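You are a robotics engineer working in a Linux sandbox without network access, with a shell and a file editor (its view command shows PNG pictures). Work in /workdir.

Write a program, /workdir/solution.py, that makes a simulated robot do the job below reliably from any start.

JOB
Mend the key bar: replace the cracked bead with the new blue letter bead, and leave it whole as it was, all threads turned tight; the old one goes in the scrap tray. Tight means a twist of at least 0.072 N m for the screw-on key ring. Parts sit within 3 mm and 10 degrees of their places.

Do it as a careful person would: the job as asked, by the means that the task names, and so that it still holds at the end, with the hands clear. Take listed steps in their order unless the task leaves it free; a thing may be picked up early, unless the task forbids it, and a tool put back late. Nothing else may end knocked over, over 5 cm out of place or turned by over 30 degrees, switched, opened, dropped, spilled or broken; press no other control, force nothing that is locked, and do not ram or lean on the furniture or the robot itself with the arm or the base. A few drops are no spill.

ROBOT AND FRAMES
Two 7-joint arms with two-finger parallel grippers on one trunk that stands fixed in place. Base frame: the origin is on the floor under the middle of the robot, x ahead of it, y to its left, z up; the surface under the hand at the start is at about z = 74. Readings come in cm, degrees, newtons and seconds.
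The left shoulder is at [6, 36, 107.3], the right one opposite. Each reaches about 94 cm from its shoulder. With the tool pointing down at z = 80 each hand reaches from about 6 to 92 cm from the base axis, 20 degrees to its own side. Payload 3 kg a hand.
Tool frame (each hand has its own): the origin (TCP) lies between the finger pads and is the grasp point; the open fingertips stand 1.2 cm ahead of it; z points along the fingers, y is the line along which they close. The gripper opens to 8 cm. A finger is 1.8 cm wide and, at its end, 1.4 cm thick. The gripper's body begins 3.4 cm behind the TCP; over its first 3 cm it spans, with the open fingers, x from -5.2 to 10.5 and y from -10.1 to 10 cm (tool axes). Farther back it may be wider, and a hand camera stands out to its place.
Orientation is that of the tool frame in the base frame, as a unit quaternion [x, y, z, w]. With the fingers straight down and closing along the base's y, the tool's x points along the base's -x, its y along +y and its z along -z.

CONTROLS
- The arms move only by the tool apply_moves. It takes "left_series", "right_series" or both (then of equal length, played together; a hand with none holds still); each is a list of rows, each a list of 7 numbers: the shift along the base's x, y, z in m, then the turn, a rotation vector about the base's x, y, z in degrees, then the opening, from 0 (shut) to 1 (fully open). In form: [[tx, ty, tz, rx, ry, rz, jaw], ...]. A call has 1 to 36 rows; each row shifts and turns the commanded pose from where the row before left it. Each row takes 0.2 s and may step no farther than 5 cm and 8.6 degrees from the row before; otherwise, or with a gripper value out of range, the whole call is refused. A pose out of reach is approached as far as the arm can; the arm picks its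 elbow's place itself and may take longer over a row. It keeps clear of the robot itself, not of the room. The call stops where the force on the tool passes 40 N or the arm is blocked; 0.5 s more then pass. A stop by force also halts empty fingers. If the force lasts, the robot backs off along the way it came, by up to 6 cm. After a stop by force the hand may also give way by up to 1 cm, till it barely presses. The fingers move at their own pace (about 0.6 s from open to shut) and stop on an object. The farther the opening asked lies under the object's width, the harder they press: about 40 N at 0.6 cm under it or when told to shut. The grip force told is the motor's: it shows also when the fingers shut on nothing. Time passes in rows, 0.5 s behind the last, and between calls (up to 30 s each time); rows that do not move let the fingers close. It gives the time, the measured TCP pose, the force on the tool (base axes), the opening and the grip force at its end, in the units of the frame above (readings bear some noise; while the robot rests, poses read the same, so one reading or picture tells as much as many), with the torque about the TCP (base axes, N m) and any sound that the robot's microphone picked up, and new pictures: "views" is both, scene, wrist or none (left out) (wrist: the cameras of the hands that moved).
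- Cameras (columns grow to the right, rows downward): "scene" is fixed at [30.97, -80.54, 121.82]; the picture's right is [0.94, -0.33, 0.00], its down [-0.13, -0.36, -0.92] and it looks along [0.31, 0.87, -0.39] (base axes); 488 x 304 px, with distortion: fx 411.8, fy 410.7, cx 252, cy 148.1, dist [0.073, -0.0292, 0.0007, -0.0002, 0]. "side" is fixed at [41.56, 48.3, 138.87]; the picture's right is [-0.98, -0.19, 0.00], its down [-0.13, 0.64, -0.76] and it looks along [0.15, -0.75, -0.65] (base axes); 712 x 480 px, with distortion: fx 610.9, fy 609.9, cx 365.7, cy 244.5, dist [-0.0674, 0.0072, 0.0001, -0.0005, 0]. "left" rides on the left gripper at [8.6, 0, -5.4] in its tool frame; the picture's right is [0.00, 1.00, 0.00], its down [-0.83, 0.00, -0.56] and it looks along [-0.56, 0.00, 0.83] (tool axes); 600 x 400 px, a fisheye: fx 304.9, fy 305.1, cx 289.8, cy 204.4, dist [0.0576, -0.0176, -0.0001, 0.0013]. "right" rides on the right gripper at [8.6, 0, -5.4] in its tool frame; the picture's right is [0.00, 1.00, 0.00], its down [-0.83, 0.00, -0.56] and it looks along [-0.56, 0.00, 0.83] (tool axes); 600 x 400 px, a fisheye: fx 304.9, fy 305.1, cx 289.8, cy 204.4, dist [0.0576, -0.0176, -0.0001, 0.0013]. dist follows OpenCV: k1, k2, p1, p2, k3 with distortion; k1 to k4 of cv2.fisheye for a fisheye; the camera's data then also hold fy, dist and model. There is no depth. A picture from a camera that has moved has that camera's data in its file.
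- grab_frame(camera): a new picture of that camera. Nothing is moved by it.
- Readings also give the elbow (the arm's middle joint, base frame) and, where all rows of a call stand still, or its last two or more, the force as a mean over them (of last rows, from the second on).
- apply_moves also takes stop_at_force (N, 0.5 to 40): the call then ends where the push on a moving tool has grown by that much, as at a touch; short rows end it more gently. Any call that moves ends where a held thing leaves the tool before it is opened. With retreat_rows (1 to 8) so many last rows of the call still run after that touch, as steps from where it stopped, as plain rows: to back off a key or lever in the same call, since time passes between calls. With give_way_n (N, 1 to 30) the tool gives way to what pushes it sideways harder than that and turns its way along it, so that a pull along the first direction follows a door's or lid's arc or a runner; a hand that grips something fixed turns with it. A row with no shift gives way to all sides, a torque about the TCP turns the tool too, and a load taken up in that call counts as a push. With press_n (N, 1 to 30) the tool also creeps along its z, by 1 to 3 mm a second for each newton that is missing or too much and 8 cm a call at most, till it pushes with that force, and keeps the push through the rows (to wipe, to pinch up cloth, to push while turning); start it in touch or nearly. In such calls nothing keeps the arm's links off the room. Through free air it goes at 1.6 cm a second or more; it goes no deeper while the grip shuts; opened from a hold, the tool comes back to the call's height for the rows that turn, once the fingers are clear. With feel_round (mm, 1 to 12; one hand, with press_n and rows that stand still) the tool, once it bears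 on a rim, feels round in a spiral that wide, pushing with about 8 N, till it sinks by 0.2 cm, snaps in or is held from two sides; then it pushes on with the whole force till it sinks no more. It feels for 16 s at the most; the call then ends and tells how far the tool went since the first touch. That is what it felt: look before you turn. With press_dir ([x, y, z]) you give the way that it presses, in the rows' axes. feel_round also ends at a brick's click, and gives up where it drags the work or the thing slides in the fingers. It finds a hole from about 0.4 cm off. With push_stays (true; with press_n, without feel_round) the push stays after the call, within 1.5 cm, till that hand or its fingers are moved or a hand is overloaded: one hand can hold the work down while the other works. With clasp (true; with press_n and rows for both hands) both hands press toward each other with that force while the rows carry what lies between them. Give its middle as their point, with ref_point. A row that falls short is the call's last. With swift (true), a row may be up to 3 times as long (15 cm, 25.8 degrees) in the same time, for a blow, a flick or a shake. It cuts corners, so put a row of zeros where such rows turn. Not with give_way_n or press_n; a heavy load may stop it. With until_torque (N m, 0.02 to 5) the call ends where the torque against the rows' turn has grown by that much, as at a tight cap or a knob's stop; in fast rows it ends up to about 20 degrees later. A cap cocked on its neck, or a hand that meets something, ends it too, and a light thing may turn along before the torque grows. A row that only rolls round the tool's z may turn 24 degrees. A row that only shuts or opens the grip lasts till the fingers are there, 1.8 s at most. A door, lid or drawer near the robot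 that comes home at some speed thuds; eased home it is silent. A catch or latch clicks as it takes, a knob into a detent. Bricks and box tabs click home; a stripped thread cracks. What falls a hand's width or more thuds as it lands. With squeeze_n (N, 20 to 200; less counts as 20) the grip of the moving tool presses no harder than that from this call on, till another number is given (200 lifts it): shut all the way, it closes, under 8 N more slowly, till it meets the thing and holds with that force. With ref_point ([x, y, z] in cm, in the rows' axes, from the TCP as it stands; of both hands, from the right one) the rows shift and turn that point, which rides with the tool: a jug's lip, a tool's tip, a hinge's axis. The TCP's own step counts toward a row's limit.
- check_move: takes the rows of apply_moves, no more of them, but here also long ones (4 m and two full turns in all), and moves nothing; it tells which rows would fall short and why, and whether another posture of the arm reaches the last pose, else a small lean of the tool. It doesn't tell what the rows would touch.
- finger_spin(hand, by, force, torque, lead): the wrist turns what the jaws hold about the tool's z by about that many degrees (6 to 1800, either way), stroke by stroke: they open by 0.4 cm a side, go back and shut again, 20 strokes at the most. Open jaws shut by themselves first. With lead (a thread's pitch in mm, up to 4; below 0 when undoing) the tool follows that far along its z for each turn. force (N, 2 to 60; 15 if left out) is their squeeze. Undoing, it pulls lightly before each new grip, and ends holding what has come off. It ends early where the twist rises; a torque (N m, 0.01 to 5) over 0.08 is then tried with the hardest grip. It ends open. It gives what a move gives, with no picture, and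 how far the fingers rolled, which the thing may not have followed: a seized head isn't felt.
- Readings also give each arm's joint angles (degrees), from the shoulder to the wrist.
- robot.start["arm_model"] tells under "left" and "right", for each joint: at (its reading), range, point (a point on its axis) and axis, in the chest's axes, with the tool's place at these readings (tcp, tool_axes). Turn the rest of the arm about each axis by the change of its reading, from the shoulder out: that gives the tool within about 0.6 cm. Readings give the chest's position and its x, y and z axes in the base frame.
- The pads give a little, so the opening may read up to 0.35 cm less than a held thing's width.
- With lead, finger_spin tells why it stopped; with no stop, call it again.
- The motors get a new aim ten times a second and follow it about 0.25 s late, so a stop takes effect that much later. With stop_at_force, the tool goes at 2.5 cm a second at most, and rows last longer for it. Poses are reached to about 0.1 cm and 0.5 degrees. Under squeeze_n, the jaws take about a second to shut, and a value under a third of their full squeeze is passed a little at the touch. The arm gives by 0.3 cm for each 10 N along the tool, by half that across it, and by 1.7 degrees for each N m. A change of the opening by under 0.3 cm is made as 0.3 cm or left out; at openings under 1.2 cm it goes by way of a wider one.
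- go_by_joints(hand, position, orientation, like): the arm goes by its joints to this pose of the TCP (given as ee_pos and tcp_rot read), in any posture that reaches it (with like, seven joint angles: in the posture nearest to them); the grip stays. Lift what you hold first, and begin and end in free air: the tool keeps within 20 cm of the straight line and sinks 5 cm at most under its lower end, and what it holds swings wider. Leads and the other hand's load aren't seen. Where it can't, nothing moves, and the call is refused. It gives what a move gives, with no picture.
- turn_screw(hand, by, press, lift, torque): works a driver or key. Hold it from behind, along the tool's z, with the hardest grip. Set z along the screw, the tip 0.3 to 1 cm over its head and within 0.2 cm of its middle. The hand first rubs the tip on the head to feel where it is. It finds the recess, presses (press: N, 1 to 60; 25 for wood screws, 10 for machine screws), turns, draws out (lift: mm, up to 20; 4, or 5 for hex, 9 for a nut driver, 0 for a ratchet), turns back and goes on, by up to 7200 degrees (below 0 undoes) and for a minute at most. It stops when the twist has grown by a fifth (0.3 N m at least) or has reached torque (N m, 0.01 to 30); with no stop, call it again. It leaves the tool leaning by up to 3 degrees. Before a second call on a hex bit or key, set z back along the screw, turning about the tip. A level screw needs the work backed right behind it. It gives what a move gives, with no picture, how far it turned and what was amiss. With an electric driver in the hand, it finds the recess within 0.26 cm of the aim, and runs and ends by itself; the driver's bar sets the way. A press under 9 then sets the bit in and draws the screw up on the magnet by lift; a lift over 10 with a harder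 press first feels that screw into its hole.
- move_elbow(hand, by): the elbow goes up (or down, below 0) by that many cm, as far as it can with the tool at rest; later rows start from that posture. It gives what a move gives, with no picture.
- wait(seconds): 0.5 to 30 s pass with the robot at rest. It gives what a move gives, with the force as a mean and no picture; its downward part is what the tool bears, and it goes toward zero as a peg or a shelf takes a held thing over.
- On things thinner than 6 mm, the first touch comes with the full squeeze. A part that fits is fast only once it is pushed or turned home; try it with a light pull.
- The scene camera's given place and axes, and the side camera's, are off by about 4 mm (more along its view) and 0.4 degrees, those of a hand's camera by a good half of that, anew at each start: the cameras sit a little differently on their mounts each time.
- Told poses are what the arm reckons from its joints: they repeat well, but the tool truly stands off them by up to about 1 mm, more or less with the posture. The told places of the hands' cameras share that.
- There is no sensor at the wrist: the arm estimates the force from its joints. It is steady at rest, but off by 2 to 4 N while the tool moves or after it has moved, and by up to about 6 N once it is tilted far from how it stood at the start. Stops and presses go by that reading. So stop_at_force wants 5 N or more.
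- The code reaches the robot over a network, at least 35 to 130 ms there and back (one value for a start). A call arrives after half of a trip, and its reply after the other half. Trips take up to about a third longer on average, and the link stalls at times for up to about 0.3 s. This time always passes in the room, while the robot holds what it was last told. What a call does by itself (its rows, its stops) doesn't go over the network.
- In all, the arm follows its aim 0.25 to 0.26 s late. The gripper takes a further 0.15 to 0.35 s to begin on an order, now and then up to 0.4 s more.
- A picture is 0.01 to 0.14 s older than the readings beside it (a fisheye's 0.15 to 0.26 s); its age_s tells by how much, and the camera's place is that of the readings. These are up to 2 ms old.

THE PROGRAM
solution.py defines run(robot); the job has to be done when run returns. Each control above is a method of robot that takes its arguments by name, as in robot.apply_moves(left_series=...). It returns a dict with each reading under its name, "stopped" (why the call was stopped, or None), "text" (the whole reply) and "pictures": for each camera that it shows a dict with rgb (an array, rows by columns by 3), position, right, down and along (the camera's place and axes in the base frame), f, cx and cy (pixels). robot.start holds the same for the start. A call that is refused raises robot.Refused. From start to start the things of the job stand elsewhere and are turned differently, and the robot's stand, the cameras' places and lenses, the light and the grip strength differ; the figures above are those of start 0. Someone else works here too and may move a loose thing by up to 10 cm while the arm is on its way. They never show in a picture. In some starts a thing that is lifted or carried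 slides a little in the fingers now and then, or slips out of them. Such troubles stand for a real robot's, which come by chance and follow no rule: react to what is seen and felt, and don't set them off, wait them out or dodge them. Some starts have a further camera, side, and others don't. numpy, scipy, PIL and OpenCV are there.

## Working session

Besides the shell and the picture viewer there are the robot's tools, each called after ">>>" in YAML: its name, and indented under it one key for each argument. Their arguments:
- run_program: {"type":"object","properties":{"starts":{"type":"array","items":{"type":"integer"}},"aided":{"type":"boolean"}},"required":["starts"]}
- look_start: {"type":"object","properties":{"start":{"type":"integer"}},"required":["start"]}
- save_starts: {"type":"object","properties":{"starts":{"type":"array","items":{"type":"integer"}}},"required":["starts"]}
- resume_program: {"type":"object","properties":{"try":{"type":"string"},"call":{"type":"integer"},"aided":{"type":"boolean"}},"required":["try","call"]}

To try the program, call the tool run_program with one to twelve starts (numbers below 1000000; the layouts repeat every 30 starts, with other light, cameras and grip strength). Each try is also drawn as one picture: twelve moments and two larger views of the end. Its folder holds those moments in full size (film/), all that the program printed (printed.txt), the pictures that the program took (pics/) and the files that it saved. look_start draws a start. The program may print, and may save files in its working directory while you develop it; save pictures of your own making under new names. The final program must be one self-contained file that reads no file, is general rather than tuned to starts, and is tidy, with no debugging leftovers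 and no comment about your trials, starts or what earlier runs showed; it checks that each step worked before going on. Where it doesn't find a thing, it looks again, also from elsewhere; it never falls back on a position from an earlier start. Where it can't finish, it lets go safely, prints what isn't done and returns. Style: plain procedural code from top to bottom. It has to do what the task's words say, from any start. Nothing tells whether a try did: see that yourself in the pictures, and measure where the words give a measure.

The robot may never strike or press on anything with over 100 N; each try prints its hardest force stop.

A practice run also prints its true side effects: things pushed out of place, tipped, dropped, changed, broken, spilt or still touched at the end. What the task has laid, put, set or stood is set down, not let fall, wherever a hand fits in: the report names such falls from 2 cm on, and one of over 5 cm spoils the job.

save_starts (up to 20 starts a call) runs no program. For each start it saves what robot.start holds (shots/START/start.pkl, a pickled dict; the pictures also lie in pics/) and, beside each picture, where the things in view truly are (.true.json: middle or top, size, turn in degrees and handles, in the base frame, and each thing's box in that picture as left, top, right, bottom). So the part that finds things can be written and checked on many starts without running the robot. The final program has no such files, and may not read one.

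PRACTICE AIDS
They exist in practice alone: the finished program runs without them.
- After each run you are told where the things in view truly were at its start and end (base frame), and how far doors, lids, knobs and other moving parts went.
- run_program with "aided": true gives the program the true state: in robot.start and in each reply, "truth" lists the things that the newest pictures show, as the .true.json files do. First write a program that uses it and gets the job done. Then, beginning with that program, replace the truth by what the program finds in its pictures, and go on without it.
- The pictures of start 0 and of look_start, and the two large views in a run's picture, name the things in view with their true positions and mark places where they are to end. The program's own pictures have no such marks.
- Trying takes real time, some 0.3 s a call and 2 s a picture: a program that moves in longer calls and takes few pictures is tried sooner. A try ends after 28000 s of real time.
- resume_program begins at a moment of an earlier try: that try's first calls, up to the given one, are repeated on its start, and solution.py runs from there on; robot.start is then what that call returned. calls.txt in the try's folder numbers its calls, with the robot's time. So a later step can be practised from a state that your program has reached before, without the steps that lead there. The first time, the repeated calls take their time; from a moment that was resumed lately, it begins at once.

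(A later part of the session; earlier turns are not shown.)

View /workdir/v/end.png

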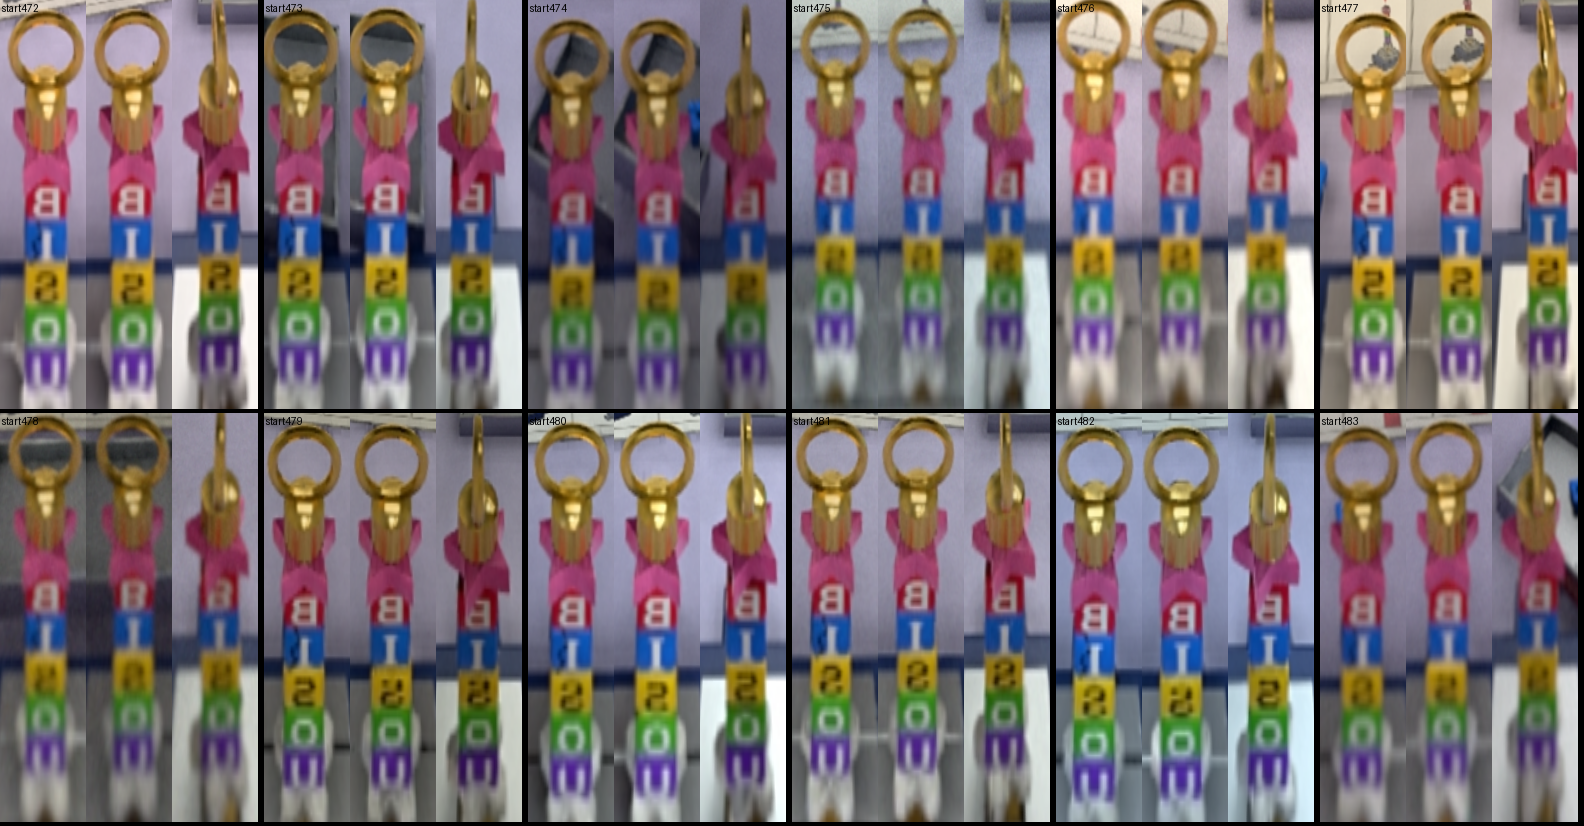

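>>> run_program:
  starts: [484,485,486,487,488,489,490,491,492]

```text
start 484: the program ran to its end; ended at 647 s after 426 calls; force stops 0; side effects: none; picture: runs/077_start484/film.png
truly, at the start (base frame, cm): flower bead middle [78.5, -1.5, 77.6], turned -90.0 degrees; letter bead middle [78.5, -1.5, 78.8], turned -90.0 degrees; letter bead middle [78.5, -1.5, 80.2], turned -90.0 degrees; letter bead middle [78.5, -1.5, 81.6], turned -90.0 degrees; letter bead middle [81.3, -19.4, 75.6], turned 5.0 degrees; letter bead middle [78.5, -1.5, 84.4], turned -90.0 degrees; star bead middle [78.6, -1.5, 85.5], turned -90.0 degrees; screw-on key ring middle [78.5, -1.6, 88.0], turned -90.0 degrees; cracked bead middle [78.5, -1.5, 83.0], turned -90.0 degrees; scrap tray top [76.5, 18.5, 74.4], turned -90.0 degrees; spare bead middle [71.3, -21.8, 75.6], turned -112.0 degrees; capsule cup middle [65.5, -39.0, 75.3], turned -90.0 degrees; felt bead board middle [72.3, -19.7, 74.5], turned -116.0 degrees; capsule cup middle [64.5, -47.5, 75.3], turned -90.0 degrees; spare bead middle [75.3, -13.5, 75.6], turned -115.0 degrees; scrap tray middle [76.5, 18.5, 75.1], turned -90.0 degrees
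truly, at the end (base frame, cm): flower bead middle [78.5, -1.5, 77.6], turned -89.0 degrees; letter bead middle [78.5, -1.5, 78.8], turned -89.0 degrees; letter bead middle [78.5, -1.5, 80.2], turned -89.0 degrees; letter bead middle [78.5, -1.5, 81.6], turned -89.0 degrees; letter bead middle [78.5, -1.5, 83.0], turned 89.0 degrees; letter bead middle [78.5, -1.6, 84.4], turned -90.0 degrees; star bead middle [78.7, -1.5, 85.5], turned -91.0 degrees; screw-on key ring middle [78.5, -1.6, 88.0], turned -91.0 degrees; cracked bead middle [75.4, 17.7, 75.1], turned -152.0 degrees; scrap tray top [76.3, 18.5, 74.4], turned -91.0 degrees; capsule cup middle [65.5, -39.0, 75.3], turned -90.0 degrees; capsule cup middle [64.5, -47.5, 75.3], turned -90.0 degrees
The key bar is mended.

start 485: the program ran to its end; ended at 673 s after 425 calls; force stops 0; side effects: none; picture: runs/077_start485/film.png
truly, at the start (base frame, cm): bead bar middle [68.5, -16.5, 81.0], turned -90.0 degrees; flower bead middle [68.5, -16.5, 77.6], turned -90.0 degrees; letter bead middle [68.5, -16.5, 78.8], turned -90.0 degrees; letter bead middle [68.5, -16.5, 80.2], turned -90.0 degrees; letter bead middle [68.5, -16.5, 81.6], turned -90.0 degrees; letter bead middle [49.9, -31.6, 75.6], turned 93.0 degrees; letter bead middle [68.5, -16.5, 84.4], turned -90.0 degrees; star bead middle [68.6, -16.5, 85.5], turned -90.0 degrees; screw-on key ring middle [68.5, -16.6, 88.0], turned -90.0 degrees; cracked bead middle [68.5, -16.5, 83.0], turned -90.0 degrees; scrap tray top [66.5, 3.5, 74.4], turned -90.0 degrees; scrap tray middle [66.5, 3.5, 75.1], turned -90.0 degrees; spare bead middle [56.6, -29.4, 75.6], turned -51.0 degrees; spare bead middle [62.3, -36.6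, 75.6], turned -48.0 degrees; felt bead board middle [60.9, -34.8, 74.5], turned -52.0 degrees
truly, at the end (base frame, cm): bead bar middle [68.5, -16.5, 81.0], turned -89.0 degrees; flower bead middle [68.5, -16.5, 77.6], turned -89.0 degrees; letter bead middle [68.5, -16.5, 78.8], turned -89.0 degrees; letter bead middle [68.5, -16.5, 80.2], turned -89.0 degrees; letter bead middle [68.5, -16.5, 81.6], turned -89.0 degrees; letter bead middle [68.6, -16.5, 83.0], turned 90.0 degrees; letter bead middle [68.6, -16.6, 84.4], turned -90.0 degrees; star bead middle [68.7, -16.6, 85.5], turned -90.0 degrees; screw-on key ring middle [68.5, -16.6, 88.0], turned -89.0 degrees; cracked bead middle [66.4, 3.5, 75.1], turned -180.0 degrees; scrap tray top [66.5, 3.5, 74.4], turned -90.0 degrees; spare bead middle [56.6, -29.4, 75.6], turned -51.0 degrees; spare bead middle [62.3, -36.6, 75.6], turned -48.0 degrees; felt bead board middle [60.9, -34.8, 74.5], turned -52.0 degrees; capsule cup middle [55.5, -54.0, 75.3], turned -90.0 degrees
The key bar is mended.

start 486: the program ran to its end; ended at 878 s after 585 calls; force stops 0; side effects: none; picture: runs/077_start486/film.png
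truly, at the start (base frame, cm): bead bar middle [78.5, -6.5, 81.0], turned -90.0 degrees; flower bead middle [78.5, -6.5, 77.6], turned -90.0 degrees; letter bead middle [78.5, -6.5, 78.8], turned -90.0 degrees; letter bead middle [78.5, -6.5, 80.2], turned -90.0 degrees; letter bead middle [78.5, -6.5, 81.6], turned -90.0 degrees; letter bead middle [90.8, -15.8, 74.7], turned -104.0 degrees; letter bead middle [78.5, -6.5, 84.4], turned -90.0 degrees; star bead middle [78.6, -6.5, 85.5], turned -90.0 degrees; screw-on key ring middle [78.5, -6.6, 88.0], turned -90.0 degrees; cracked bead middle [78.5, -6.5, 83.0], turned -90.0 degrees; scrap tray top [85.3, -1.1, 74.4], turned 98.0 degrees
truly, at the end (base frame, cm): bead bar middle [78.5, -6.5, 81.0], turned -90.0 degrees; flower bead middle [78.5, -6.5, 77.6], turned -91.0 degrees; letter bead middle [78.5, -6.5, 78.8], turned -91.0 degrees; letter bead middle [78.5, -6.5, 80.2], turned -91.0 degrees; letter bead middle [78.5, -6.5, 81.6], turned -91.0 degrees; letter bead middle [78.5, -6.5, 83.0], turned -1.0 degrees; letter bead middle [78.4, -6.5, 84.4], turned -91.0 degrees; star bead middle [78.6, -6.5, 85.5], turned -93.0 degrees; screw-on key ring middle [78.5, -6.6, 88.0], turned -91.0 degrees; cracked bead middle [84.7, 1.5, 75.1], turned 113.0 degrees; scrap tray top [85.3, -0.8, 74.4], turned 99.0 degrees; capsule cup middle [65.5, -44.0, 75.3], turned -90.0 degrees; capsule cup middle [64.5, -52.5, 75.3], turned -90.0 degrees
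The key bar is mended.

start 487: the program ran to its end; ended at 697 s after 465 calls; force stops 0; side effects: none; picture: runs/077_start487/film.png
truly, at the start (base frame, cm): bead bar middle [68.5, -21.5, 81.0], turned -90.0 degrees; flower bead middle [68.5, -21.5, 77.6], turned -90.0 degrees; letter bead middle [68.5, -21.5, 78.8], turned -90.0 degrees; letter bead middle [68.5, -21.5, 80.2], turned -90.0 degrees; letter bead middle [68.5, -21.5, 81.6], turned -90.0 degrees; letter bead middle [58.1, -17.6, 74.7], turned 67.0 degrees; letter bead middle [68.5, -21.5, 84.4], turned -90.0 degrees; star bead middle [68.6, -21.5, 85.5], turned -90.0 degrees; screw-on key ring middle [68.5, -21.6, 88.0], turned -90.0 degrees; cracked bead middle [68.5, -21.5, 83.0], turned -90.0 degrees; scrap tray top [66.5, -1.5, 74.4], turned -90.0 degrees; spare bead middle [65.5, -34.6, 75.6], turned -89.0 degrees; spare bead middle [65.5, -43.8, 75.6], turned -86.0 degrees; felt bead board middle [65.5, -41.5, 74.5], turned -90.0 degrees; scrap tray middle [66.5, -1.5, 75.1], turned -90.0 degrees; capsule cup middle [55.5, -59.0, 75.3], turned -90.0 degrees
truly, at the end (base frame, cm): bead bar middle [68.5, -21.5, 81.0], turned -90.0 degrees; flower bead middle [68.5, -21.5, 77.6], turned -90.0 degrees; letter bead middle [68.5, -21.5, 78.8], turned -90.0 degrees; letter bead middle [68.5, -21.5, 80.2], turned -90.0 degrees; letter bead middle [68.5, -21.5, 81.6], turned -90.0 degrees; letter bead middle [68.5, -21.5, 83.0], turned -180.0 degrees; letter bead middle [68.5, -21.5, 84.4], turned -90.0 degrees; star bead middle [68.6, -21.6, 85.5], turned -89.0 degrees; screw-on key ring middle [68.5, -21.6, 88.0], turned -96.0 degrees; cracked bead middle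 [66.8, -1.7, 75.1], turned 180.0 degrees; scrap tray top [66.5, -1.5, 74.4], turned -90.0 degrees; spare bead middle [65.5, -34.6, 75.6], turned -89.0 degrees; spare bead middle [65.5, -43.8, 75.6], turned -86.0 degrees; felt bead board middle [65.5, -41.5, 74.5], turned -90.0 degrees; capsule cup middle [55.5, -59.0, 75.3], turned -90.0 degrees
The key bar is mended.

start 488: the program ran to its end; ended at 649 s after 424 calls; force stops 0; side effects: none; picture: runs/077_start488/film.png
truly, at the start (base frame, cm): bead bar middle [58.5, -11.5, 81.0], turned -90.0 degrees; flower bead middle [58.5, -11.5, 77.6], turned -90.0 degrees; letter bead middle [58.5, -11.5, 78.8], turned -90.0 degrees; letter bead middle [58.5, -11.5, 80.2], turned -90.0 degrees; letter bead middle [58.5, -11.5, 81.6], turned -90.0 degrees; letter bead middle [52.3, -18.2, 75.6], turned 78.0 degrees; letter bead middle [58.5, -11.5, 84.4], turned -90.0 degrees; star bead middle [58.6, -11.5, 85.5], turned -90.0 degrees; screw-on key ring middle [58.5, -11.6, 88.0], turned -90.0 degrees; cracked bead middle [58.5, -11.5, 83.0], turned -90.0 degrees; scrap tray top [56.5, 8.5, 74.4], turned -90.0 degrees; spare bead middle [56.5, -29.6, 75.6], turned -100.0 degrees; felt bead board middle [57.0, -27.4, 74.5], turned -104.0 degrees; spare bead middle [58.7, -20.7, 75.6], turned -103.0 degrees; scrap tray middle [56.5, 8.5, 75.1], turned -90.0 degrees; capsule cup middle [55.0, -49.0, 75.3], turned -90.0 degrees
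truly, at the end (base frame, cm): bead bar middle [58.5, -11.5, 81.0], turned -89.0 degrees; flower bead middle [58.5, -11.5, 77.6], turned -89.0 degrees; letter bead middle [58.5, -11.5, 78.8], turned -89.0 degrees; letter bead middle [58.5, -11.5, 80.2], turned -89.0 degrees; letter bead middle [58.5, -11.5, 81.6], turned -89.0 degrees; letter bead middle [58.6, -11.5, 83.0], turned 89.0 degrees; letter bead middle [58.6, -11.5, 84.4], turned -90.0 degrees; star bead middle [58.7, -11.5, 85.5], turned -94.0 degrees; screw-on key ring middle [58.5, -11.6, 88.0], turned -91.0 degrees; cracked bead middle [56.3, 8.4, 75.1], turned 180.0 degrees; scrap tray top [56.5, 8.5, 74.4], turned -90.0 degrees; capsule cup middle [45.5, -49.0, 75.3], turned -90.0 degrees; spare bead middle [56.5, -29.6, 75.6], turned -100.0 degrees; capsule cup middle [55.0, -49.0, 75.3], turned -90.0 degrees; felt bead board middle [57.0, -27.4, 74.5], turned -104.0 degrees; capsule cup middle [44.5, -57.5, 75.3], turned -90.0 degrees
The key bar is mended.

start 489: the program ran to its end; ended at 698 s after 456 calls; force stops 0; side effects: none; picture: runs/077_start489/film.png
truly, at the start (base frame, cm): bead bar middle [78.5, -1.5, 81.0], turned -90.0 degrees; flower bead middle [78.5, -1.5, 77.6], turned -90.0 degrees; letter bead middle [78.5, -1.5, 78.8], turned -90.0 degrees; letter bead middle [78.5, -1.5, 80.2], turned -90.0 degrees; letter bead middle [78.5, -1.5, 81.6], turned -90.0 degrees; letter bead middle [71.7, -4.5, 74.7], turned 157.0 degrees; letter bead middle [78.5, -1.5, 84.4], turned -90.0 degrees; star bead middle [78.6, -1.5, 85.5], turned -90.0 degrees; screw-on key ring middle [78.5, -1.6, 88.0], turned -90.0 degrees; cracked bead middle [78.5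, -1.5, 83.0], turned -90.0 degrees; scrap tray top [70.7, 4.7, 74.4], turned 62.0 degrees; capsule cup middle [65.5, -39.0, 75.3], turned -90.0 degrees; scrap tray middle [70.7, 4.7, 75.1], turned 62.0 degrees; spare bead middle [75.5, -23.8, 75.6], turned -86.0 degrees; capsule cup middle [64.5, -47.5, 75.3], turned -90.0 degrees; felt bead board middle [75.5, -21.5, 74.5], turned -90.0 degrees
truly, at the end (base frame, cm): bead bar middle [78.5, -1.5, 81.0], turned -89.0 degrees; flower bead middle [78.5, -1.6, 77.6], turned -90.0 degrees; letter bead middle [78.5, -1.6, 78.8], turned -90.0 degrees; letter bead middle [78.5, -1.6, 80.2], turned -90.0 degrees; letter bead middle [78.5, -1.5, 81.6], turned -90.0 degrees; letter bead middle [78.6, -1.6, 83.0], turned 179.0 degrees; letter bead middle [78.5, -1.6, 84.4], turned -90.0 degrees; star bead middle [78.6, -1.6, 85.5], turned -92.0 degrees; screw-on key ring middle [78.5, -1.6, 88.0], turned -94.0 degrees; cracked bead middle [70.4, 4.6, 75.1], turned -180.0 degrees; scrap tray top [70.7, 4.7, 74.4], turned 62.0 degrees; capsule cup middle [65.5, -39.0, 75.3], turned -90.0 degrees; capsule cup middle [64.5, -47.5, 75.3], turned -90.0 degrees
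The key bar is mended.

start 490: the program ran to its end; ended at 700 s after 452 calls; force stops 0; side effects: none; picture: runs/077_start490/film.png
truly, at the start (base frame, cm): bead bar middle [63.5, -6.5, 81.0], turned -90.0 degrees; flower bead middle [63.5, -6.5, 77.6], turned -90.0 degrees; letter bead middle [63.5, -6.5, 78.8], turned -90.0 degrees; letter bead middle [63.5, -6.5, 80.2], turned -90.0 degrees; letter bead middle [63.5, -6.5, 81.6], turned -90.0 degrees; letter bead middle [58.5, -12.2, 74.7], turned -167.0 degrees; letter bead middle [63.5, -6.5, 84.4], turned -90.0 degrees; star bead middle [63.6, -6.5, 85.5], turned -90.0 degrees; screw-on key ring middle [63.5, -6.6, 88.0], turned -90.0 degrees; cracked bead middle [63.5, -6.5, 83.0], turned -90.0 degrees; scrap tray top [61.5, 13.5, 74.4], turned -90.0 degrees; scrap tray middle [61.5, 13.5, 75.1], turned -90.0 degrees; spare bead middle [60.5, -28.8, 75.6], turned -86.0 degrees; spare bead middle [60.5, -19.6, 75.6], turned -89.0 degrees; felt bead board middle [60.5, -26.5, 74.5], turned -90.0 degrees; capsule cup middle [50.5, -44.0, 75.3], turned -90.0 degrees
truly, at the end (base frame, cm): bead bar middle [63.5, -6.5, 81.0], turned -89.0 degrees; flower bead middle [63.5, -6.5, 77.6], turned -88.0 degrees; letter bead middle [63.5, -6.5, 78.8], turned -88.0 degrees; letter bead middle [63.5, -6.5, 80.2], turned -88.0 degrees; letter bead middle [63.5, -6.5, 81.6], turned -88.0 degrees; letter bead middle [63.5, -6.5, 83.0], turned -89.0 degrees; letter bead middle [63.5, -6.5, 84.4], turned -89.0 degrees; star bead middle [63.7, -6.5, 85.5], turned -89.0 degrees; screw-on key ring middle [63.5, -6.6, 88.0], turned -85.0 degrees; cracked bead middle [62.6, 12.4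, 75.1], turned 178.0 degrees; scrap tray top [61.5, 13.5, 74.4], turned -90.0 degrees; capsule cup middle [50.5, -44.0, 75.3], turned -90.0 degrees; capsule cup middle [49.5, -52.5, 75.3], turned -90.0 degrees; spare bead middle [60.5, -28.8, 75.6], turned -86.0 degrees; capsule cup middle [60.0, -44.0, 75.3], turned -90.0 degrees; felt bead board middle [60.5, -26.5, 74.5], turned -90.0 degrees
The key bar is mended.

start 491: the program ran to its end; ended at 743 s after 458 calls; force stops 0; side effects: none; picture: runs/077_start491/film.png
truly, at the start (base frame, cm): flower bead middle [73.5, -6.5, 77.6], turned -90.0 degrees; letter bead middle [73.5, -6.5, 78.8], turned -90.0 degrees; letter bead middle [73.5, -6.5, 80.2], turned -90.0 degrees; letter bead middle [73.5, -6.5, 81.6], turned -90.0 degrees; letter bead middle [87.1, -0.8, 74.7], turned -139.0 degrees; letter bead middle [73.5, -6.5, 84.4], turned -90.0 degrees; star bead middle [73.6, -6.5, 85.5], turned -90.0 degrees; screw-on key ring middle [73.5, -6.6, 88.0], turned -90.0 degrees; cracked bead middle [73.5, -6.5, 83.0], turned -90.0 degrees; scrap tray top [71.5, 13.5, 74.4], turned -90.0 degrees; spare bead middle [70.5, -19.6, 75.6], turned -89.0 degrees; spare bead middle [70.5, -28.8, 75.6], turned -86.0 degrees; felt bead board middle [70.5, -26.5, 74.5], turned -90.0 degrees; scrap tray middle [71.5, 13.5, 75.1], turned -90.0 degrees; capsule cup middle [60.5, -44.0, 75.3], turned -90.0 degrees; capsule cup middle [70.0, -44.0, 75.3], turned -90.0 degrees
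truly, at the end (base frame, cm): bead bar middle [73.5, -6.6, 81.0], turned -89.0 degrees; flower bead middle [73.5, -6.5, 77.6], turned -89.0 degrees; letter bead middle [73.5, -6.5, 78.8], turned -89.0 degrees; letter bead middle [73.5, -6.5, 80.2], turned -90.0 degrees; letter bead middle [73.5, -6.5, 81.6], turned -90.0 degrees; letter bead middle [73.6, -6.5, 83.0], turned 1.0 degrees; letter bead middle [73.6, -6.5, 84.4], turned -91.0 degrees; star bead middle [73.6, -6.6, 85.5], turned -93.0 degrees; screw-on key ring middle [73.5, -6.6, 88.0], turned -89.0 degrees; cracked bead middle [71.4, 13.5, 75.1], turned -180.0 degrees; scrap tray top [71.5, 13.5, 74.4], turned -90.0 degrees; capsule cup middle [60.5, -44.0, 75.3], turned -90.0 degrees; capsule cup middle [59.5, -52.5, 75.3], turned -90.0 degrees
The key bar is mended.

start 492: the program ran to its end; ended at 700 s after 448 calls; force stops 0; side effects: none; picture: runs/077_start492/film.png
truly, at the start (base frame, cm): bead bar middle [63.5, -16.5, 81.0], turned -90.0 degrees; flower bead middle [63.5, -16.5, 77.6], turned -90.0 degrees; letter bead middle [63.5, -16.5, 78.8], turned -90.0 degrees; letter bead middle [63.5, -16.5, 80.2], turned -90.0 degrees; letter bead middle [63.5, -16.5, 81.6], turned -90.0 degrees; letter bead middle [71.6, -17.7, 74.7], turned 71.0 degrees; letter bead middle [63.5, -16.5, 84.4], turned -90.0 degrees; star bead middle [63.6, -16.5, 85.5], turned -90.0 degrees; screw-on key ring middle [63.5, -16.6, 88.0], turned -90.0 degrees; cracked bead middle [63.5, -16.5, 83.0], turned -90.0 degrees; scrap tray top [61.5, 3.5, 74.4], turned -90.0 degrees; spare bead middle [60.5, -38.8, 75.6], turned -86.0 degrees; spare bead middle [60.5, -29.6,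 75.6], turned -89.0 degrees; felt bead board middle [60.5, -36.5, 74.5], turned -90.0 degrees; scrap tray middle [61.5, 3.5, 75.1], turned -90.0 degrees; capsule cup middle [60.0, -54.0, 75.3], turned -90.0 degrees
truly, at the end (base frame, cm): bead bar middle [63.5, -16.5, 81.0], turned -91.0 degrees; flower bead middle [63.5, -16.6, 77.6], turned -89.0 degrees; letter bead middle [63.5, -16.6, 78.8], turned -89.0 degrees; letter bead middle [63.5, -16.6, 80.2], turned -89.0 degrees; letter bead middle [63.5, -16.6, 81.6], turned -90.0 degrees; letter bead middle [63.5, -16.6, 83.0], turned 90.0 degrees; letter bead middle [63.5, -16.6, 84.4], turned -91.0 degrees; star bead middle [63.6, -16.6, 85.5], turned -92.0 degrees; screw-on key ring middle [63.5, -16.6, 88.0], turned -88.0 degrees; cracked bead middle [61.4, 3.5, 75.1], turned 179.0 degrees; scrap tray top [61.5, 3.5, 74.4], turned -90.0 degrees; spare bead middle [60.5, -38.8, 75.6], turned -86.0 degrees; spare bead middle [60.5, -29.6, 75.6], turned -89.0 degrees; felt bead board middle [60.5, -36.5, 74.5], turned -90.0 degrees; capsule cup middle [50.5, -54.0, 75.3], turned -90.0 degrees; capsule cup middle [60.0, -54.0, 75.3], turned -90.0 degrees
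The key bar is mended.
```

```bash
cd /workdir; for d in runs/077_*; do echo $d waits $(grep -c ' wait' $d/calls.txt) spins $(grep -c finger_spin $d/calls.txt); done
```

```text
runs/077_start484 waits 0 spins 13
runs/077_start485 waits 0 spins 13
runs/077_start486 waits 1 spins 13
runs/077_start487 waits 0 spins 13
runs/077_start488 waits 0 spins 13
runs/077_start489 waits 0 spins 13
runs/077_start490 waits 1 spins 13
runs/077_start491 waits 0 spins 13
runs/077_start492 waits 0 spins 13
```

>>> run_program:
  starts: [493,494,495,496,497,498,499,500,501]

```text
start 493: the program ran to its end; ended at 743 s after 465 calls; force stops 0; side effects: none; picture: runs/078_start493/film.png
truly, at the start (base frame, cm): bead bar middle [73.5, -1.5, 81.0], turned -90.0 degrees; flower bead middle [73.5, -1.5, 77.6], turned -90.0 degrees; letter bead middle [73.5, -1.5, 78.8], turned -90.0 degrees; letter bead middle [73.5, -1.5, 80.2], turned -90.0 degrees; letter bead middle [73.5, -1.5, 81.6], turned -90.0 degrees; letter bead middle [64.6, -8.2, 74.7], turned 110.0 degrees; letter bead middle [73.5, -1.5, 84.4], turned -90.0 degrees; star bead middle [73.6, -1.5, 85.5], turned -90.0 degrees; screw-on key ring middle [73.5, -1.6, 88.0], turned -90.0 degrees; cracked bead middle [73.5, -1.5, 83.0], turned -90.0 degrees; scrap tray top [71.5, 18.5, 74.4], turned -90.0 degrees; spare bead middle [70.5, -23.8, 75.6], turned -86.0 degrees; capsule cup middle [60.5, -39.0, 75.3], turned -90.0 degrees; felt bead board middle [70.5, -21.5, 74.5], turned -90.0 degrees; capsule cup middle [70.0, -39.0, 75.3], turned -90.0 degrees; spare bead middle [70.5, -14.6, 75.6], turned -89.0 degrees
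truly, at the end (base frame, cm): flower bead middle [73.5, -1.5, 77.6], turned -92.0 degrees; letter bead middle [73.5, -1.5, 78.8], turned -92.0 degrees; letter bead middle [73.5, -1.5, 80.2], turned -92.0 degrees; letter bead middle [73.5, -1.5, 81.6], turned -92.0 degrees; letter bead middle [73.5, -1.5, 83.0], turned 179.0 degrees; letter bead middle [73.5, -1.5, 84.4], turned -89.0 degrees; star bead middle [73.6, -1.5, 85.5], turned -87.0 degrees; screw-on key ring middle [73.5, -1.6, 88.0], turned -90.0 degrees; cracked bead middle [71.4, 18.4, 75.1], turned -142.0 degrees; scrap tray top [71.5, 18.5, 74.4], turned -90.0 degrees; capsule cup middle [60.5, -39.0, 75.3], turned -90.0 degrees; capsule cup middle [59.5, -47.5, 75.3], turned -90.0 degrees; capsule cup middle [70.0, -39.0, 75.3], turned -90.0 degrees
The key bar is mended.

start 494: the program ran to its end; ended at 712 s after 465 calls; force stops 0; side effects: none; picture: runs/078_start494/film.png
truly, at the start (base frame, cm): bead bar middle [73.5, -1.5, 81.0], turned -90.0 degrees; flower bead middle [73.5, -1.5, 77.6], turned -90.0 degrees; letter bead middle [73.5, -1.5, 78.8], turned -90.0 degrees; letter bead middle [73.5, -1.5, 80.2], turned -90.0 degrees; letter bead middle [73.5, -1.5, 81.6], turned -90.0 degrees; letter bead middle [83.3, 3.5, 74.7], turned -137.0 degrees; letter bead middle [73.5, -1.5, 84.4], turned -90.0 degrees; star bead middle [73.6, -1.5, 85.5], turned -90.0 degrees; screw-on key ring middle [73.5, -1.6, 88.0], turned -90.0 degrees; cracked bead middle [73.5, -1.5, 83.0], turned -90.0 degrees; scrap tray top [71.5, 18.5, 74.4], turned -90.0 degrees; scrap tray middle [71.5, 18.5, 75.1], turned -90.0 degrees; spare bead middle [70.5, -23.8, 75.6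], turned -86.0 degrees; spare bead middle [70.5, -14.6, 75.6], turned -89.0 degrees; felt bead board middle [70.5, -21.5, 74.5], turned -90.0 degrees; capsule cup middle [60.5, -39.0, 75.3], turned -90.0 degrees
truly, at the end (base frame, cm): bead bar middle [73.5, -1.5, 81.0], turned -90.0 degrees; flower bead middle [73.5, -1.5, 77.6], turned -90.0 degrees; letter bead middle [73.5, -1.5, 78.8], turned -91.0 degrees; letter bead middle [73.5, -1.5, 80.2], turned -91.0 degrees; letter bead middle [73.5, -1.5, 81.6], turned -91.0 degrees; letter bead middle [73.6, -1.6, 83.0], turned -91.0 degrees; letter bead middle [73.6, -1.4, 84.4], turned -91.0 degrees; star bead middle [73.7, -1.5, 85.5], turned -90.0 degrees; screw-on key ring middle [73.5, -1.6, 88.0], turned -90.0 degrees; cracked bead middle [71.6, 18.3, 75.1], turned -150.0 degrees; scrap tray top [71.5, 18.5, 74.4], turned -90.0 degrees; capsule cup middle [60.5, -39.0, 75.3], turned -90.0 degrees; capsule cup middle [59.5, -47.5, 75.3], turned -90.0 degrees; capsule cup middle [70.0, -39.0, 75.3], turned -90.0 degrees
The key bar is mended.

start 495: the program ran to its end; ended at 657 s after 439 calls; force stops 0; side effects: none; picture: runs/078_start495/film.png
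truly, at the start (base frame, cm): flower bead middle [63.5, -16.5, 77.6], turned -90.0 degrees; letter bead middle [63.5, -16.5, 78.8], turned -90.0 degrees; letter bead middle [63.5, -16.5, 80.2], turned -90.0 degrees; letter bead middle [63.5, -16.5, 81.6], turned -90.0 degrees; letter bead middle [59.7, -30.9, 75.6], turned -159.0 degrees; letter bead middle [63.5, -16.5, 84.4], turned -90.0 degrees; star bead middle [63.6, -16.5, 85.5], turned -90.0 degrees; screw-on key ring middle [63.5, -16.6, 88.0], turned -90.0 degrees; cracked bead middle [63.5, -16.5, 83.0], turned -90.0 degrees; scrap tray top [61.5, 3.5, 74.4], turned -90.0 degrees; spare bead middle [56.8, -33.1, 75.6], turned -89.0 degrees; spare bead middle [56.7, -42.3, 75.6], turned -86.0 degrees; felt bead board middle [56.7, -40.0, 74.5], turned -90.0 degrees; scrap tray middle [61.5, 3.5, 75.1], turned -90.0 degrees; suede tassel middle [104.9, 25.0, 104.5], turned -86.0 degrees; capsule cup middle [50.5, -54.0, 75.3], turned -90.0 degrees
truly, at the end (base frame, cm): flower bead middle [63.5, -16.5, 77.6], turned -88.0 degrees; letter bead middle [63.5, -16.5, 78.8], turned -88.0 degrees; letter bead middle [63.5, -16.5, 80.2], turned -88.0 degrees; letter bead middle [63.5, -16.5, 81.6], turned -88.0 degrees; letter bead middle [63.4, -16.5, 83.0], turned -89.0 degrees; letter bead middle [63.4, -16.5, 84.4], turned -90.0 degrees; star bead middle [63.5, -16.5, 85.5], turned -93.0 degrees; screw-on key ring middle [63.5, -16.5, 88.0], turned -92.0 degrees; cracked bead middle [61.4, 3.4, 75.1], turned 179.0 degrees; scrap tray top [61.5, 3.5, 74.4], turned -90.0 degrees; spare bead middle [56.8, -33.1, 75.6], turned -89.0 degrees; spare bead middle [56.7, -42.3, 75.6], turned -86.0 degrees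; felt bead board middle [56.7, -40.0, 74.5], turned -90.0 degrees; capsule cup middle [50.5, -54.0, 75.3], turned -90.0 degrees; capsule cup middle [60.0, -54.0, 75.3], turned -90.0 degrees; capsule cup middle [49.5, -62.5, 75.3], turned -90.0 degrees
The key bar is mended.

start 496: the program ran to its end; ended at 728 s after 499 calls; force stops 0; side effects: none; picture: runs/078_start496/film.png
truly, at the start (base frame, cm): bead bar middle [68.5, -6.5, 81.0], turned -90.0 degrees; flower bead middle [68.5, -6.5, 77.6], turned -90.0 degrees; letter bead middle [68.5, -6.5, 78.8], turned -90.0 degrees; letter bead middle [68.5, -6.5, 80.2], turned -90.0 degrees; letter bead middle [68.5, -6.5, 81.6], turned -90.0 degrees; letter bead middle [73.7, -4.0, 74.7], turned 67.0 degrees; letter bead middle [68.5, -6.5, 84.4], turned -90.0 degrees; star bead middle [68.6, -6.5, 85.5], turned -90.0 degrees; screw-on key ring middle [68.5, -6.6, 88.0], turned -90.0 degrees; cracked bead middle [68.5, -6.5, 83.0], turned -90.0 degrees; scrap tray top [66.5, 13.5, 74.4], turned -90.0 degrees; scrap tray middle [66.5, 13.5, 75.1], turned -90.0 degrees; spare bead middle [65.5, -28.8, 75.6], turned -86.0 degrees; felt bead board middle [65.5, -26.5, 74.5], turned -90.0 degrees; spare bead middle [65.5, -19.6, 75.6], turned -89.0 degrees; capsule cup middle [55.5, -44.0, 75.3], turned -90.0 degrees
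truly, at the end (base frame, cm): bead bar middle [68.5, -6.5, 81.0], turned -91.0 degrees; flower bead middle [68.5, -6.5, 77.6], turned -90.0 degrees; letter bead middle [68.5, -6.5, 78.8], turned -90.0 degrees; letter bead middle [68.5, -6.5, 80.2], turned -90.0 degrees; letter bead middle [68.5, -6.5, 81.6], turned -90.0 degrees; letter bead middle [68.5, -6.5, 83.0], turned -180.0 degrees; letter bead middle [68.5, -6.5, 84.4], turned -90.0 degrees; star bead middle [68.6, -6.5, 85.5], turned -90.0 degrees; screw-on key ring middle [68.5, -6.5, 88.0], turned -93.0 degrees; cracked bead middle [66.3, 13.3, 75.1], turned -180.0 degrees; scrap tray top [66.5, 13.5, 74.4], turned -90.0 degrees; capsule cup middle [55.5, -44.0, 75.3], turned -90.0 degrees; capsule cup middle [54.5, -52.5, 75.3], turned -90.0 degrees; spare bead middle [65.5, -28.8, 75.6], turned -86.0 degrees; capsule cup middle [65.0, -44.0, 75.3], turned -90.0 degrees; felt bead board middle [65.5, -26.5, 74.5], turned -90.0 degrees
The key bar is mended.

start 497: the program ran to its end; ended at 759 s after 501 calls; force stops 0; side effects: none; picture: runs/078_start497/film.png
truly, at the start (base frame, cm): bead bar middle [58.5, -11.5, 81.0], turned -90.0 degrees; flower bead middle [58.5, -11.5, 77.6], turned -90.0 degrees; letter bead middle [58.5, -11.5, 78.8], turned -90.0 degrees; letter bead middle [58.5, -11.5, 80.2], turned -90.0 degrees; letter bead middle [58.5, -11.5, 81.6], turned -90.0 degrees; letter bead middle [58.1, -18.7, 74.7], turned 171.0 degrees; letter bead middle [58.5, -11.5, 84.4], turned -90.0 degrees; star bead middle [58.6, -11.5, 85.5], turned -90.0 degrees; screw-on key ring middle [58.5, -11.6, 88.0], turned -90.0 degrees; cracked bead middle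 [58.5, -11.5, 83.0], turned -90.0 degrees; scrap tray top [56.5, 8.5, 74.4], turned -90.0 degrees; spare bead middle [55.5, -24.6, 75.6], turned -89.0 degrees; spare bead middle [55.5, -33.8, 75.6], turned -86.0 degrees; felt bead board middle [55.5, -31.5, 74.5], turned -90.0 degrees; scrap tray middle [56.5, 8.5, 75.1], turned -90.0 degrees; suede tassel middle [99.9, 30.0, 104.5], turned -86.0 degrees
truly, at the end (base frame, cm): bead bar middle [58.5, -11.5, 81.0], turned -89.0 degrees; flower bead middle [58.5, -11.4, 77.6], turned -87.0 degrees; letter bead middle [58.5, -11.4, 78.8], turned -87.0 degrees; letter bead middle [58.5, -11.4, 80.2], turned -87.0 degrees; letter bead middle [58.5, -11.4, 81.6], turned -88.0 degrees; letter bead middle [58.5, -11.4, 83.0], turned 90.0 degrees; letter bead middle [58.5, -11.4, 84.4], turned -89.0 degrees; star bead middle [58.6, -11.4, 85.5], turned -91.0 degrees; screw-on key ring middle [58.5, -11.6, 88.0], turned -84.0 degrees; cracked bead middle [56.2, 8.6, 75.1], turned 180.0 degrees; scrap tray top [56.5, 8.5, 74.4], turned -90.0 degrees; spare bead middle [55.5, -33.8, 75.6], turned -86.0 degrees; capsule cup middle [45.5, -49.0, 75.3], turned -90.0 degrees; felt bead board middle [55.5, -31.5, 74.5], turned -90.0 degrees; spare bead middle [55.5, -24.6, 75.6], turned -89.0 degrees; capsule cup middle [55.0, -49.0, 75.3], turned -90.0 degrees
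The key bar is mended.

start 498: the program ran to its end; ended at 714 s after 466 calls; force stops 0; side effects: none; picture: runs/078_start498/film.png
truly, at the start (base frame, cm): bead bar middle [73.5, -1.5, 81.0], turned -90.0 degrees; flower bead middle [73.5, -1.5, 77.6], turned -90.0 degrees; letter bead middle [73.5, -1.5, 78.8], turned -90.0 degrees; letter bead middle [73.5, -1.5, 80.2], turned -90.0 degrees; letter bead middle [73.5, -1.5, 81.6], turned -90.0 degrees; letter bead middle [63.5, -3.1, 74.7], turned -93.0 degrees; letter bead middle [73.5, -1.5, 84.4], turned -90.0 degrees; star bead middle [73.6, -1.5, 85.5], turned -90.0 degrees; screw-on key ring middle [73.5, -1.6, 88.0], turned -90.0 degrees; cracked bead middle [73.5, -1.5, 83.0], turned -90.0 degrees; scrap tray top [71.5, 18.5, 74.4], turned -90.0 degrees; spare bead middle [70.5, -23.8, 75.6], turned -86.0 degrees; spare bead middle [70.5, -14.6, 75.6], turned -89.0 degrees; felt bead board middle [70.5, -21.5, 74.5], turned -90.0 degrees; capsule cup middle [60.5, -39.0, 75.3], turned -90.0 degrees; capsule cup middle [70.0, -39.0, 75.3], turned -90.0 degrees
truly, at the end (base frame, cm): bead bar middle [73.5, -1.5, 81.0], turned -89.0 degrees; flower bead middle [73.5, -1.5, 77.6], turned -90.0 degrees; letter bead middle [73.5, -1.5, 78.8], turned -90.0 degrees; letter bead middle [73.5, -1.5, 80.2], turned -90.0 degrees; letter bead middle [73.5, -1.5, 81.6], turned -90.0 degrees; letter bead middle [73.5, -1.6, 83.0], turned -1.0 degrees; letter bead middle [73.5, -1.6, 84.4], turned -90.0 degrees; star bead middle [73.7, -1.6, 85.5], turned -92.0 degrees; screw-on key ring middle [73.5, -1.6, 88.0], turned -89.0 degrees; cracked bead middle [71.6, 18.6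, 75.1], turned -150.0 degrees; scrap tray top [71.5, 18.5, 74.4], turned -90.0 degrees; capsule cup middle [60.5, -39.0, 75.3], turned -90.0 degrees; capsule cup middle [59.5, -47.5, 75.3], turned -90.0 degrees; capsule cup middle [70.0, -39.0, 75.3], turned -90.0 degrees
The key bar is mended.

start 499: the program ran to its end; ended at 686 s after 460 calls; force stops 0; side effects: none; picture: runs/078_start499/film.png
truly, at the start (base frame, cm): flower bead middle [63.5, -6.5, 77.6], turned -90.0 degrees; letter bead middle [63.5, -6.5, 78.8], turned -90.0 degrees; letter bead middle [63.5, -6.5, 80.2], turned -90.0 degrees; letter bead middle [63.5, -6.5, 81.6], turned -90.0 degrees; letter bead middle [50.4, -34.0, 75.6], turned 150.0 degrees; letter bead middle [63.5, -6.5, 84.4], turned -90.0 degrees; star bead middle [63.6, -6.5, 85.5], turned -90.0 degrees; screw-on key ring middle [63.5, -6.6, 88.0], turned -90.0 degrees; cracked bead middle [63.5, -6.5, 83.0], turned -90.0 degrees; scrap tray top [61.5, 13.5, 74.4], turned -90.0 degrees; spare bead middle [51.3, -30.3, 75.6], turned -90.0 degrees; felt bead board middle [51.4, -28.0, 74.5], turned -94.0 degrees; capsule cup middle [50.5, -44.0, 75.3], turned -90.0 degrees; spare bead middle [51.9, -21.1, 75.6], turned -93.0 degrees; capsule cup middle [60.0, -44.0, 75.3], turned -90.0 degrees; scrap tray middle [61.5, 13.5, 75.1], turned -90.0 degrees
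truly, at the end (base frame, cm): flower bead middle [63.5, -6.6, 77.6], turned -90.0 degrees; letter bead middle [63.5, -6.6, 78.8], turned -90.0 degrees; letter bead middle [63.5, -6.6, 80.2], turned -91.0 degrees; letter bead middle [63.5, -6.6, 81.6], turned -91.0 degrees; letter bead middle [63.5, -6.5, 83.0], turned 180.0 degrees; letter bead middle [63.5, -6.6, 84.4], turned -90.0 degrees; star bead middle [63.6, -6.6, 85.5], turned -91.0 degrees; screw-on key ring middle [63.5, -6.6, 88.0], turned -90.0 degrees; cracked bead middle [61.4, 13.6, 75.1], turned -180.0 degrees; scrap tray top [61.5, 13.5, 74.4], turned -90.0 degrees; spare bead middle [51.3, -30.3, 75.6], turned -90.0 degrees; capsule cup middle [50.5, -44.0, 75.3], turned -90.0 degrees; felt bead board middle [51.4, -28.0, 74.5], turned -94.0 degrees; spare bead middle [51.9, -21.1, 75.6], turned -93.0 degrees; capsule cup middle [49.5, -52.5, 75.3], turned -90.0 degrees; capsule cup middle [60.0, -44.0, 75.3], turned -90.0 degrees
The key bar is mended.

start 500: the program ran to its end; ended at 668 s after 445 calls; force stops 0; side effects: none; picture: runs/078_start500/film.png
truly, at the start (base frame, cm): bead bar middle [73.5, -11.5, 81.0], turned -90.0 degrees; flower bead middle [73.5, -11.5, 77.6], turned -90.0 degrees; letter bead middle [73.5, -11.5, 78.8], turned -90.0 degrees; letter bead middle [73.5, -11.5, 80.2], turned -90.0 degrees; letter bead middle [73.5, -11.5, 81.6], turned -90.0 degrees; letter bead middle [66.5, -13.4, 74.7], turned -115.0 degrees; letter bead middle [73.5, -11.5, 84.4], turned -90.0 degrees; star bead middle [73.6, -11.5, 85.5], turned -90.0 degrees; screw-on key ring middle [73.5, -11.6, 88.0], turned -90.0 degrees; cracked bead middle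 [73.5, -11.5, 83.0], turned -90.0 degrees; scrap tray top [71.5, 8.5, 74.4], turned -90.0 degrees; spare bead middle [70.5, -24.6, 75.6], turned -89.0 degrees; spare bead middle [70.5, -33.8, 75.6], turned -86.0 degrees; felt bead board middle [70.5, -31.5, 74.5], turned -90.0 degrees; scrap tray middle [71.5, 8.5, 75.1], turned -90.0 degrees; capsule cup middle [60.5, -49.0, 75.3], turned -90.0 degrees
truly, at the end (base frame, cm): bead bar middle [73.5, -11.5, 81.0], turned -91.0 degrees; flower bead middle [73.5, -11.5, 77.6], turned -91.0 degrees; letter bead middle [73.5, -11.5, 78.8], turned -91.0 degrees; letter bead middle [73.5, -11.5, 80.2], turned -91.0 degrees; letter bead middle [73.5, -11.5, 81.6], turned -91.0 degrees; letter bead middle [73.6, -11.5, 83.0], turned -1.0 degrees; letter bead middle [73.6, -11.5, 84.4], turned -91.0 degrees; star bead middle [73.7, -11.5, 85.5], turned -92.0 degrees; screw-on key ring middle [73.5, -11.6, 88.0], turned -91.0 degrees; cracked bead middle [71.4, 8.4, 75.1], turned 180.0 degrees; scrap tray top [71.5, 8.5, 74.4], turned -90.0 degrees; capsule cup middle [60.5, -49.0, 75.3], turned -90.0 degrees; capsule cup middle [59.5, -57.5, 75.3], turned -90.0 degrees; spare bead middle [70.5, -33.8, 75.6], turned -86.0 degrees
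The key bar is mended.

start 501: the program ran to its end; ended at 690 s after 434 calls; force stops 0; side effects: none; picture: runs/078_start501/film.png
truly, at the start (base frame, cm): bead bar middle [63.5, -6.5, 81.0], turned -90.0 degrees; flower bead middle [63.5, -6.5, 77.6], turned -90.0 degrees; letter bead middle [63.5, -6.5, 78.8], turned -90.0 degrees; letter bead middle [63.5, -6.5, 80.2], turned -90.0 degrees; letter bead middle [63.5, -6.5, 81.6], turned -90.0 degrees; letter bead middle [70.9, 1.6, 74.7], turned 103.0 degrees; letter bead middle [63.5, -6.5, 84.4], turned -90.0 degrees; star bead middle [63.6, -6.5, 85.5], turned -90.0 degrees; screw-on key ring middle [63.5, -6.6, 88.0], turned -90.0 degrees; cracked bead middle [63.5, -6.5, 83.0], turned -90.0 degrees; scrap tray top [61.5, 13.5, 74.4], turned -90.0 degrees; scrap tray middle [61.5, 13.5, 75.1], turned -90.0 degrees; spare bead middle [60.5, -28.8, 75.6], turned -86.0 degrees; capsule cup middle [60.0, -44.0, 75.3], turned -90.0 degrees; capsule cup middle [50.5, -44.0, 75.3], turned -90.0 degrees; felt bead board middle [60.5, -26.5, 74.5], turned -90.0 degrees
truly, at the end (base frame, cm): bead bar middle [63.5, -6.5, 81.0], turned -91.0 degrees; flower bead middle [63.5, -6.5, 77.6], turned -90.0 degrees; letter bead middle [63.5, -6.5, 78.8], turned -90.0 degrees; letter bead middle [63.5, -6.5, 80.2], turned -90.0 degrees; letter bead middle [63.5, -6.5, 81.6], turned -91.0 degrees; letter bead middle [63.5, -6.5, 83.0], turned 179.0 degrees; letter bead middle [63.5, -6.5, 84.4], turned -90.0 degrees; star bead middle [63.6, -6.5, 85.5], turned -94.0 degrees; screw-on key ring middle [63.5, -6.5, 88.0], turned -94.0 degrees; cracked bead middle [61.4, 13.7,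 75.1], turned 180.0 degrees; scrap tray top [61.5, 13.5, 74.4], turned -90.0 degrees; capsule cup middle [50.5, -44.0, 75.3], turned -90.0 degrees; capsule cup middle [49.5, -52.5, 75.3], turned -90.0 degrees; spare bead middle [60.5, -28.8, 75.6], turned -86.0 degrees; capsule cup middle [60.0, -44.0, 75.3], turned -90.0 degrees; felt bead board middle [60.5, -26.5, 74.5], turned -90.0 degrees
The key bar is mended.
```

```bash
cd /workdir; for d in runs/078_*; do echo $d waits $(grep -c ' wait' $d/calls.txt) spins $(grep -c finger_spin $d/calls.txt); done; md5sum solution.py final_candidate_4.py; grep -nE "DEV|note\(|open\(|truth|pickle|runs/|start ?[0-9]" solution.py; python3 -m pyflakes solution.py; python3 dev/endsheet.py 077; cp v/end.png v/end77.png; python3 dev/endsheet.py 078; python3 - <<'EOF'
from PIL import Image
a,b=Image.open('/workdir/v/end77.png'),Image.open('/workdir/v/end.png')
c=Image.new('RGB',(max(a.width,b.width),a.height+b.height)); c.paste(a,(0,0)); c.paste(b,(0,a.height)); c.save('/workdir/v/end_both.png')
EOF
```

```text
runs/078_start493 waits 1 spins 13
runs/078_start494 waits 0 spins 13
runs/078_start495 waits 0 spins 13
runs/078_start496 waits 0 spins 13
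runs/078_start497 waits 0 spins 13
runs/078_start498 waits 0 spins 13
runs/078_start499 waits 1 spins 13
runs/078_start500 waits 0 spins 13
runs/078_start501 waits 0 spins 13
55894737ec740f24df1963f3405ecbb5  solution.py
55894737ec740f24df1963f3405ecbb5  final_candidate_4.py
python3.13: No module named pyflakes
```

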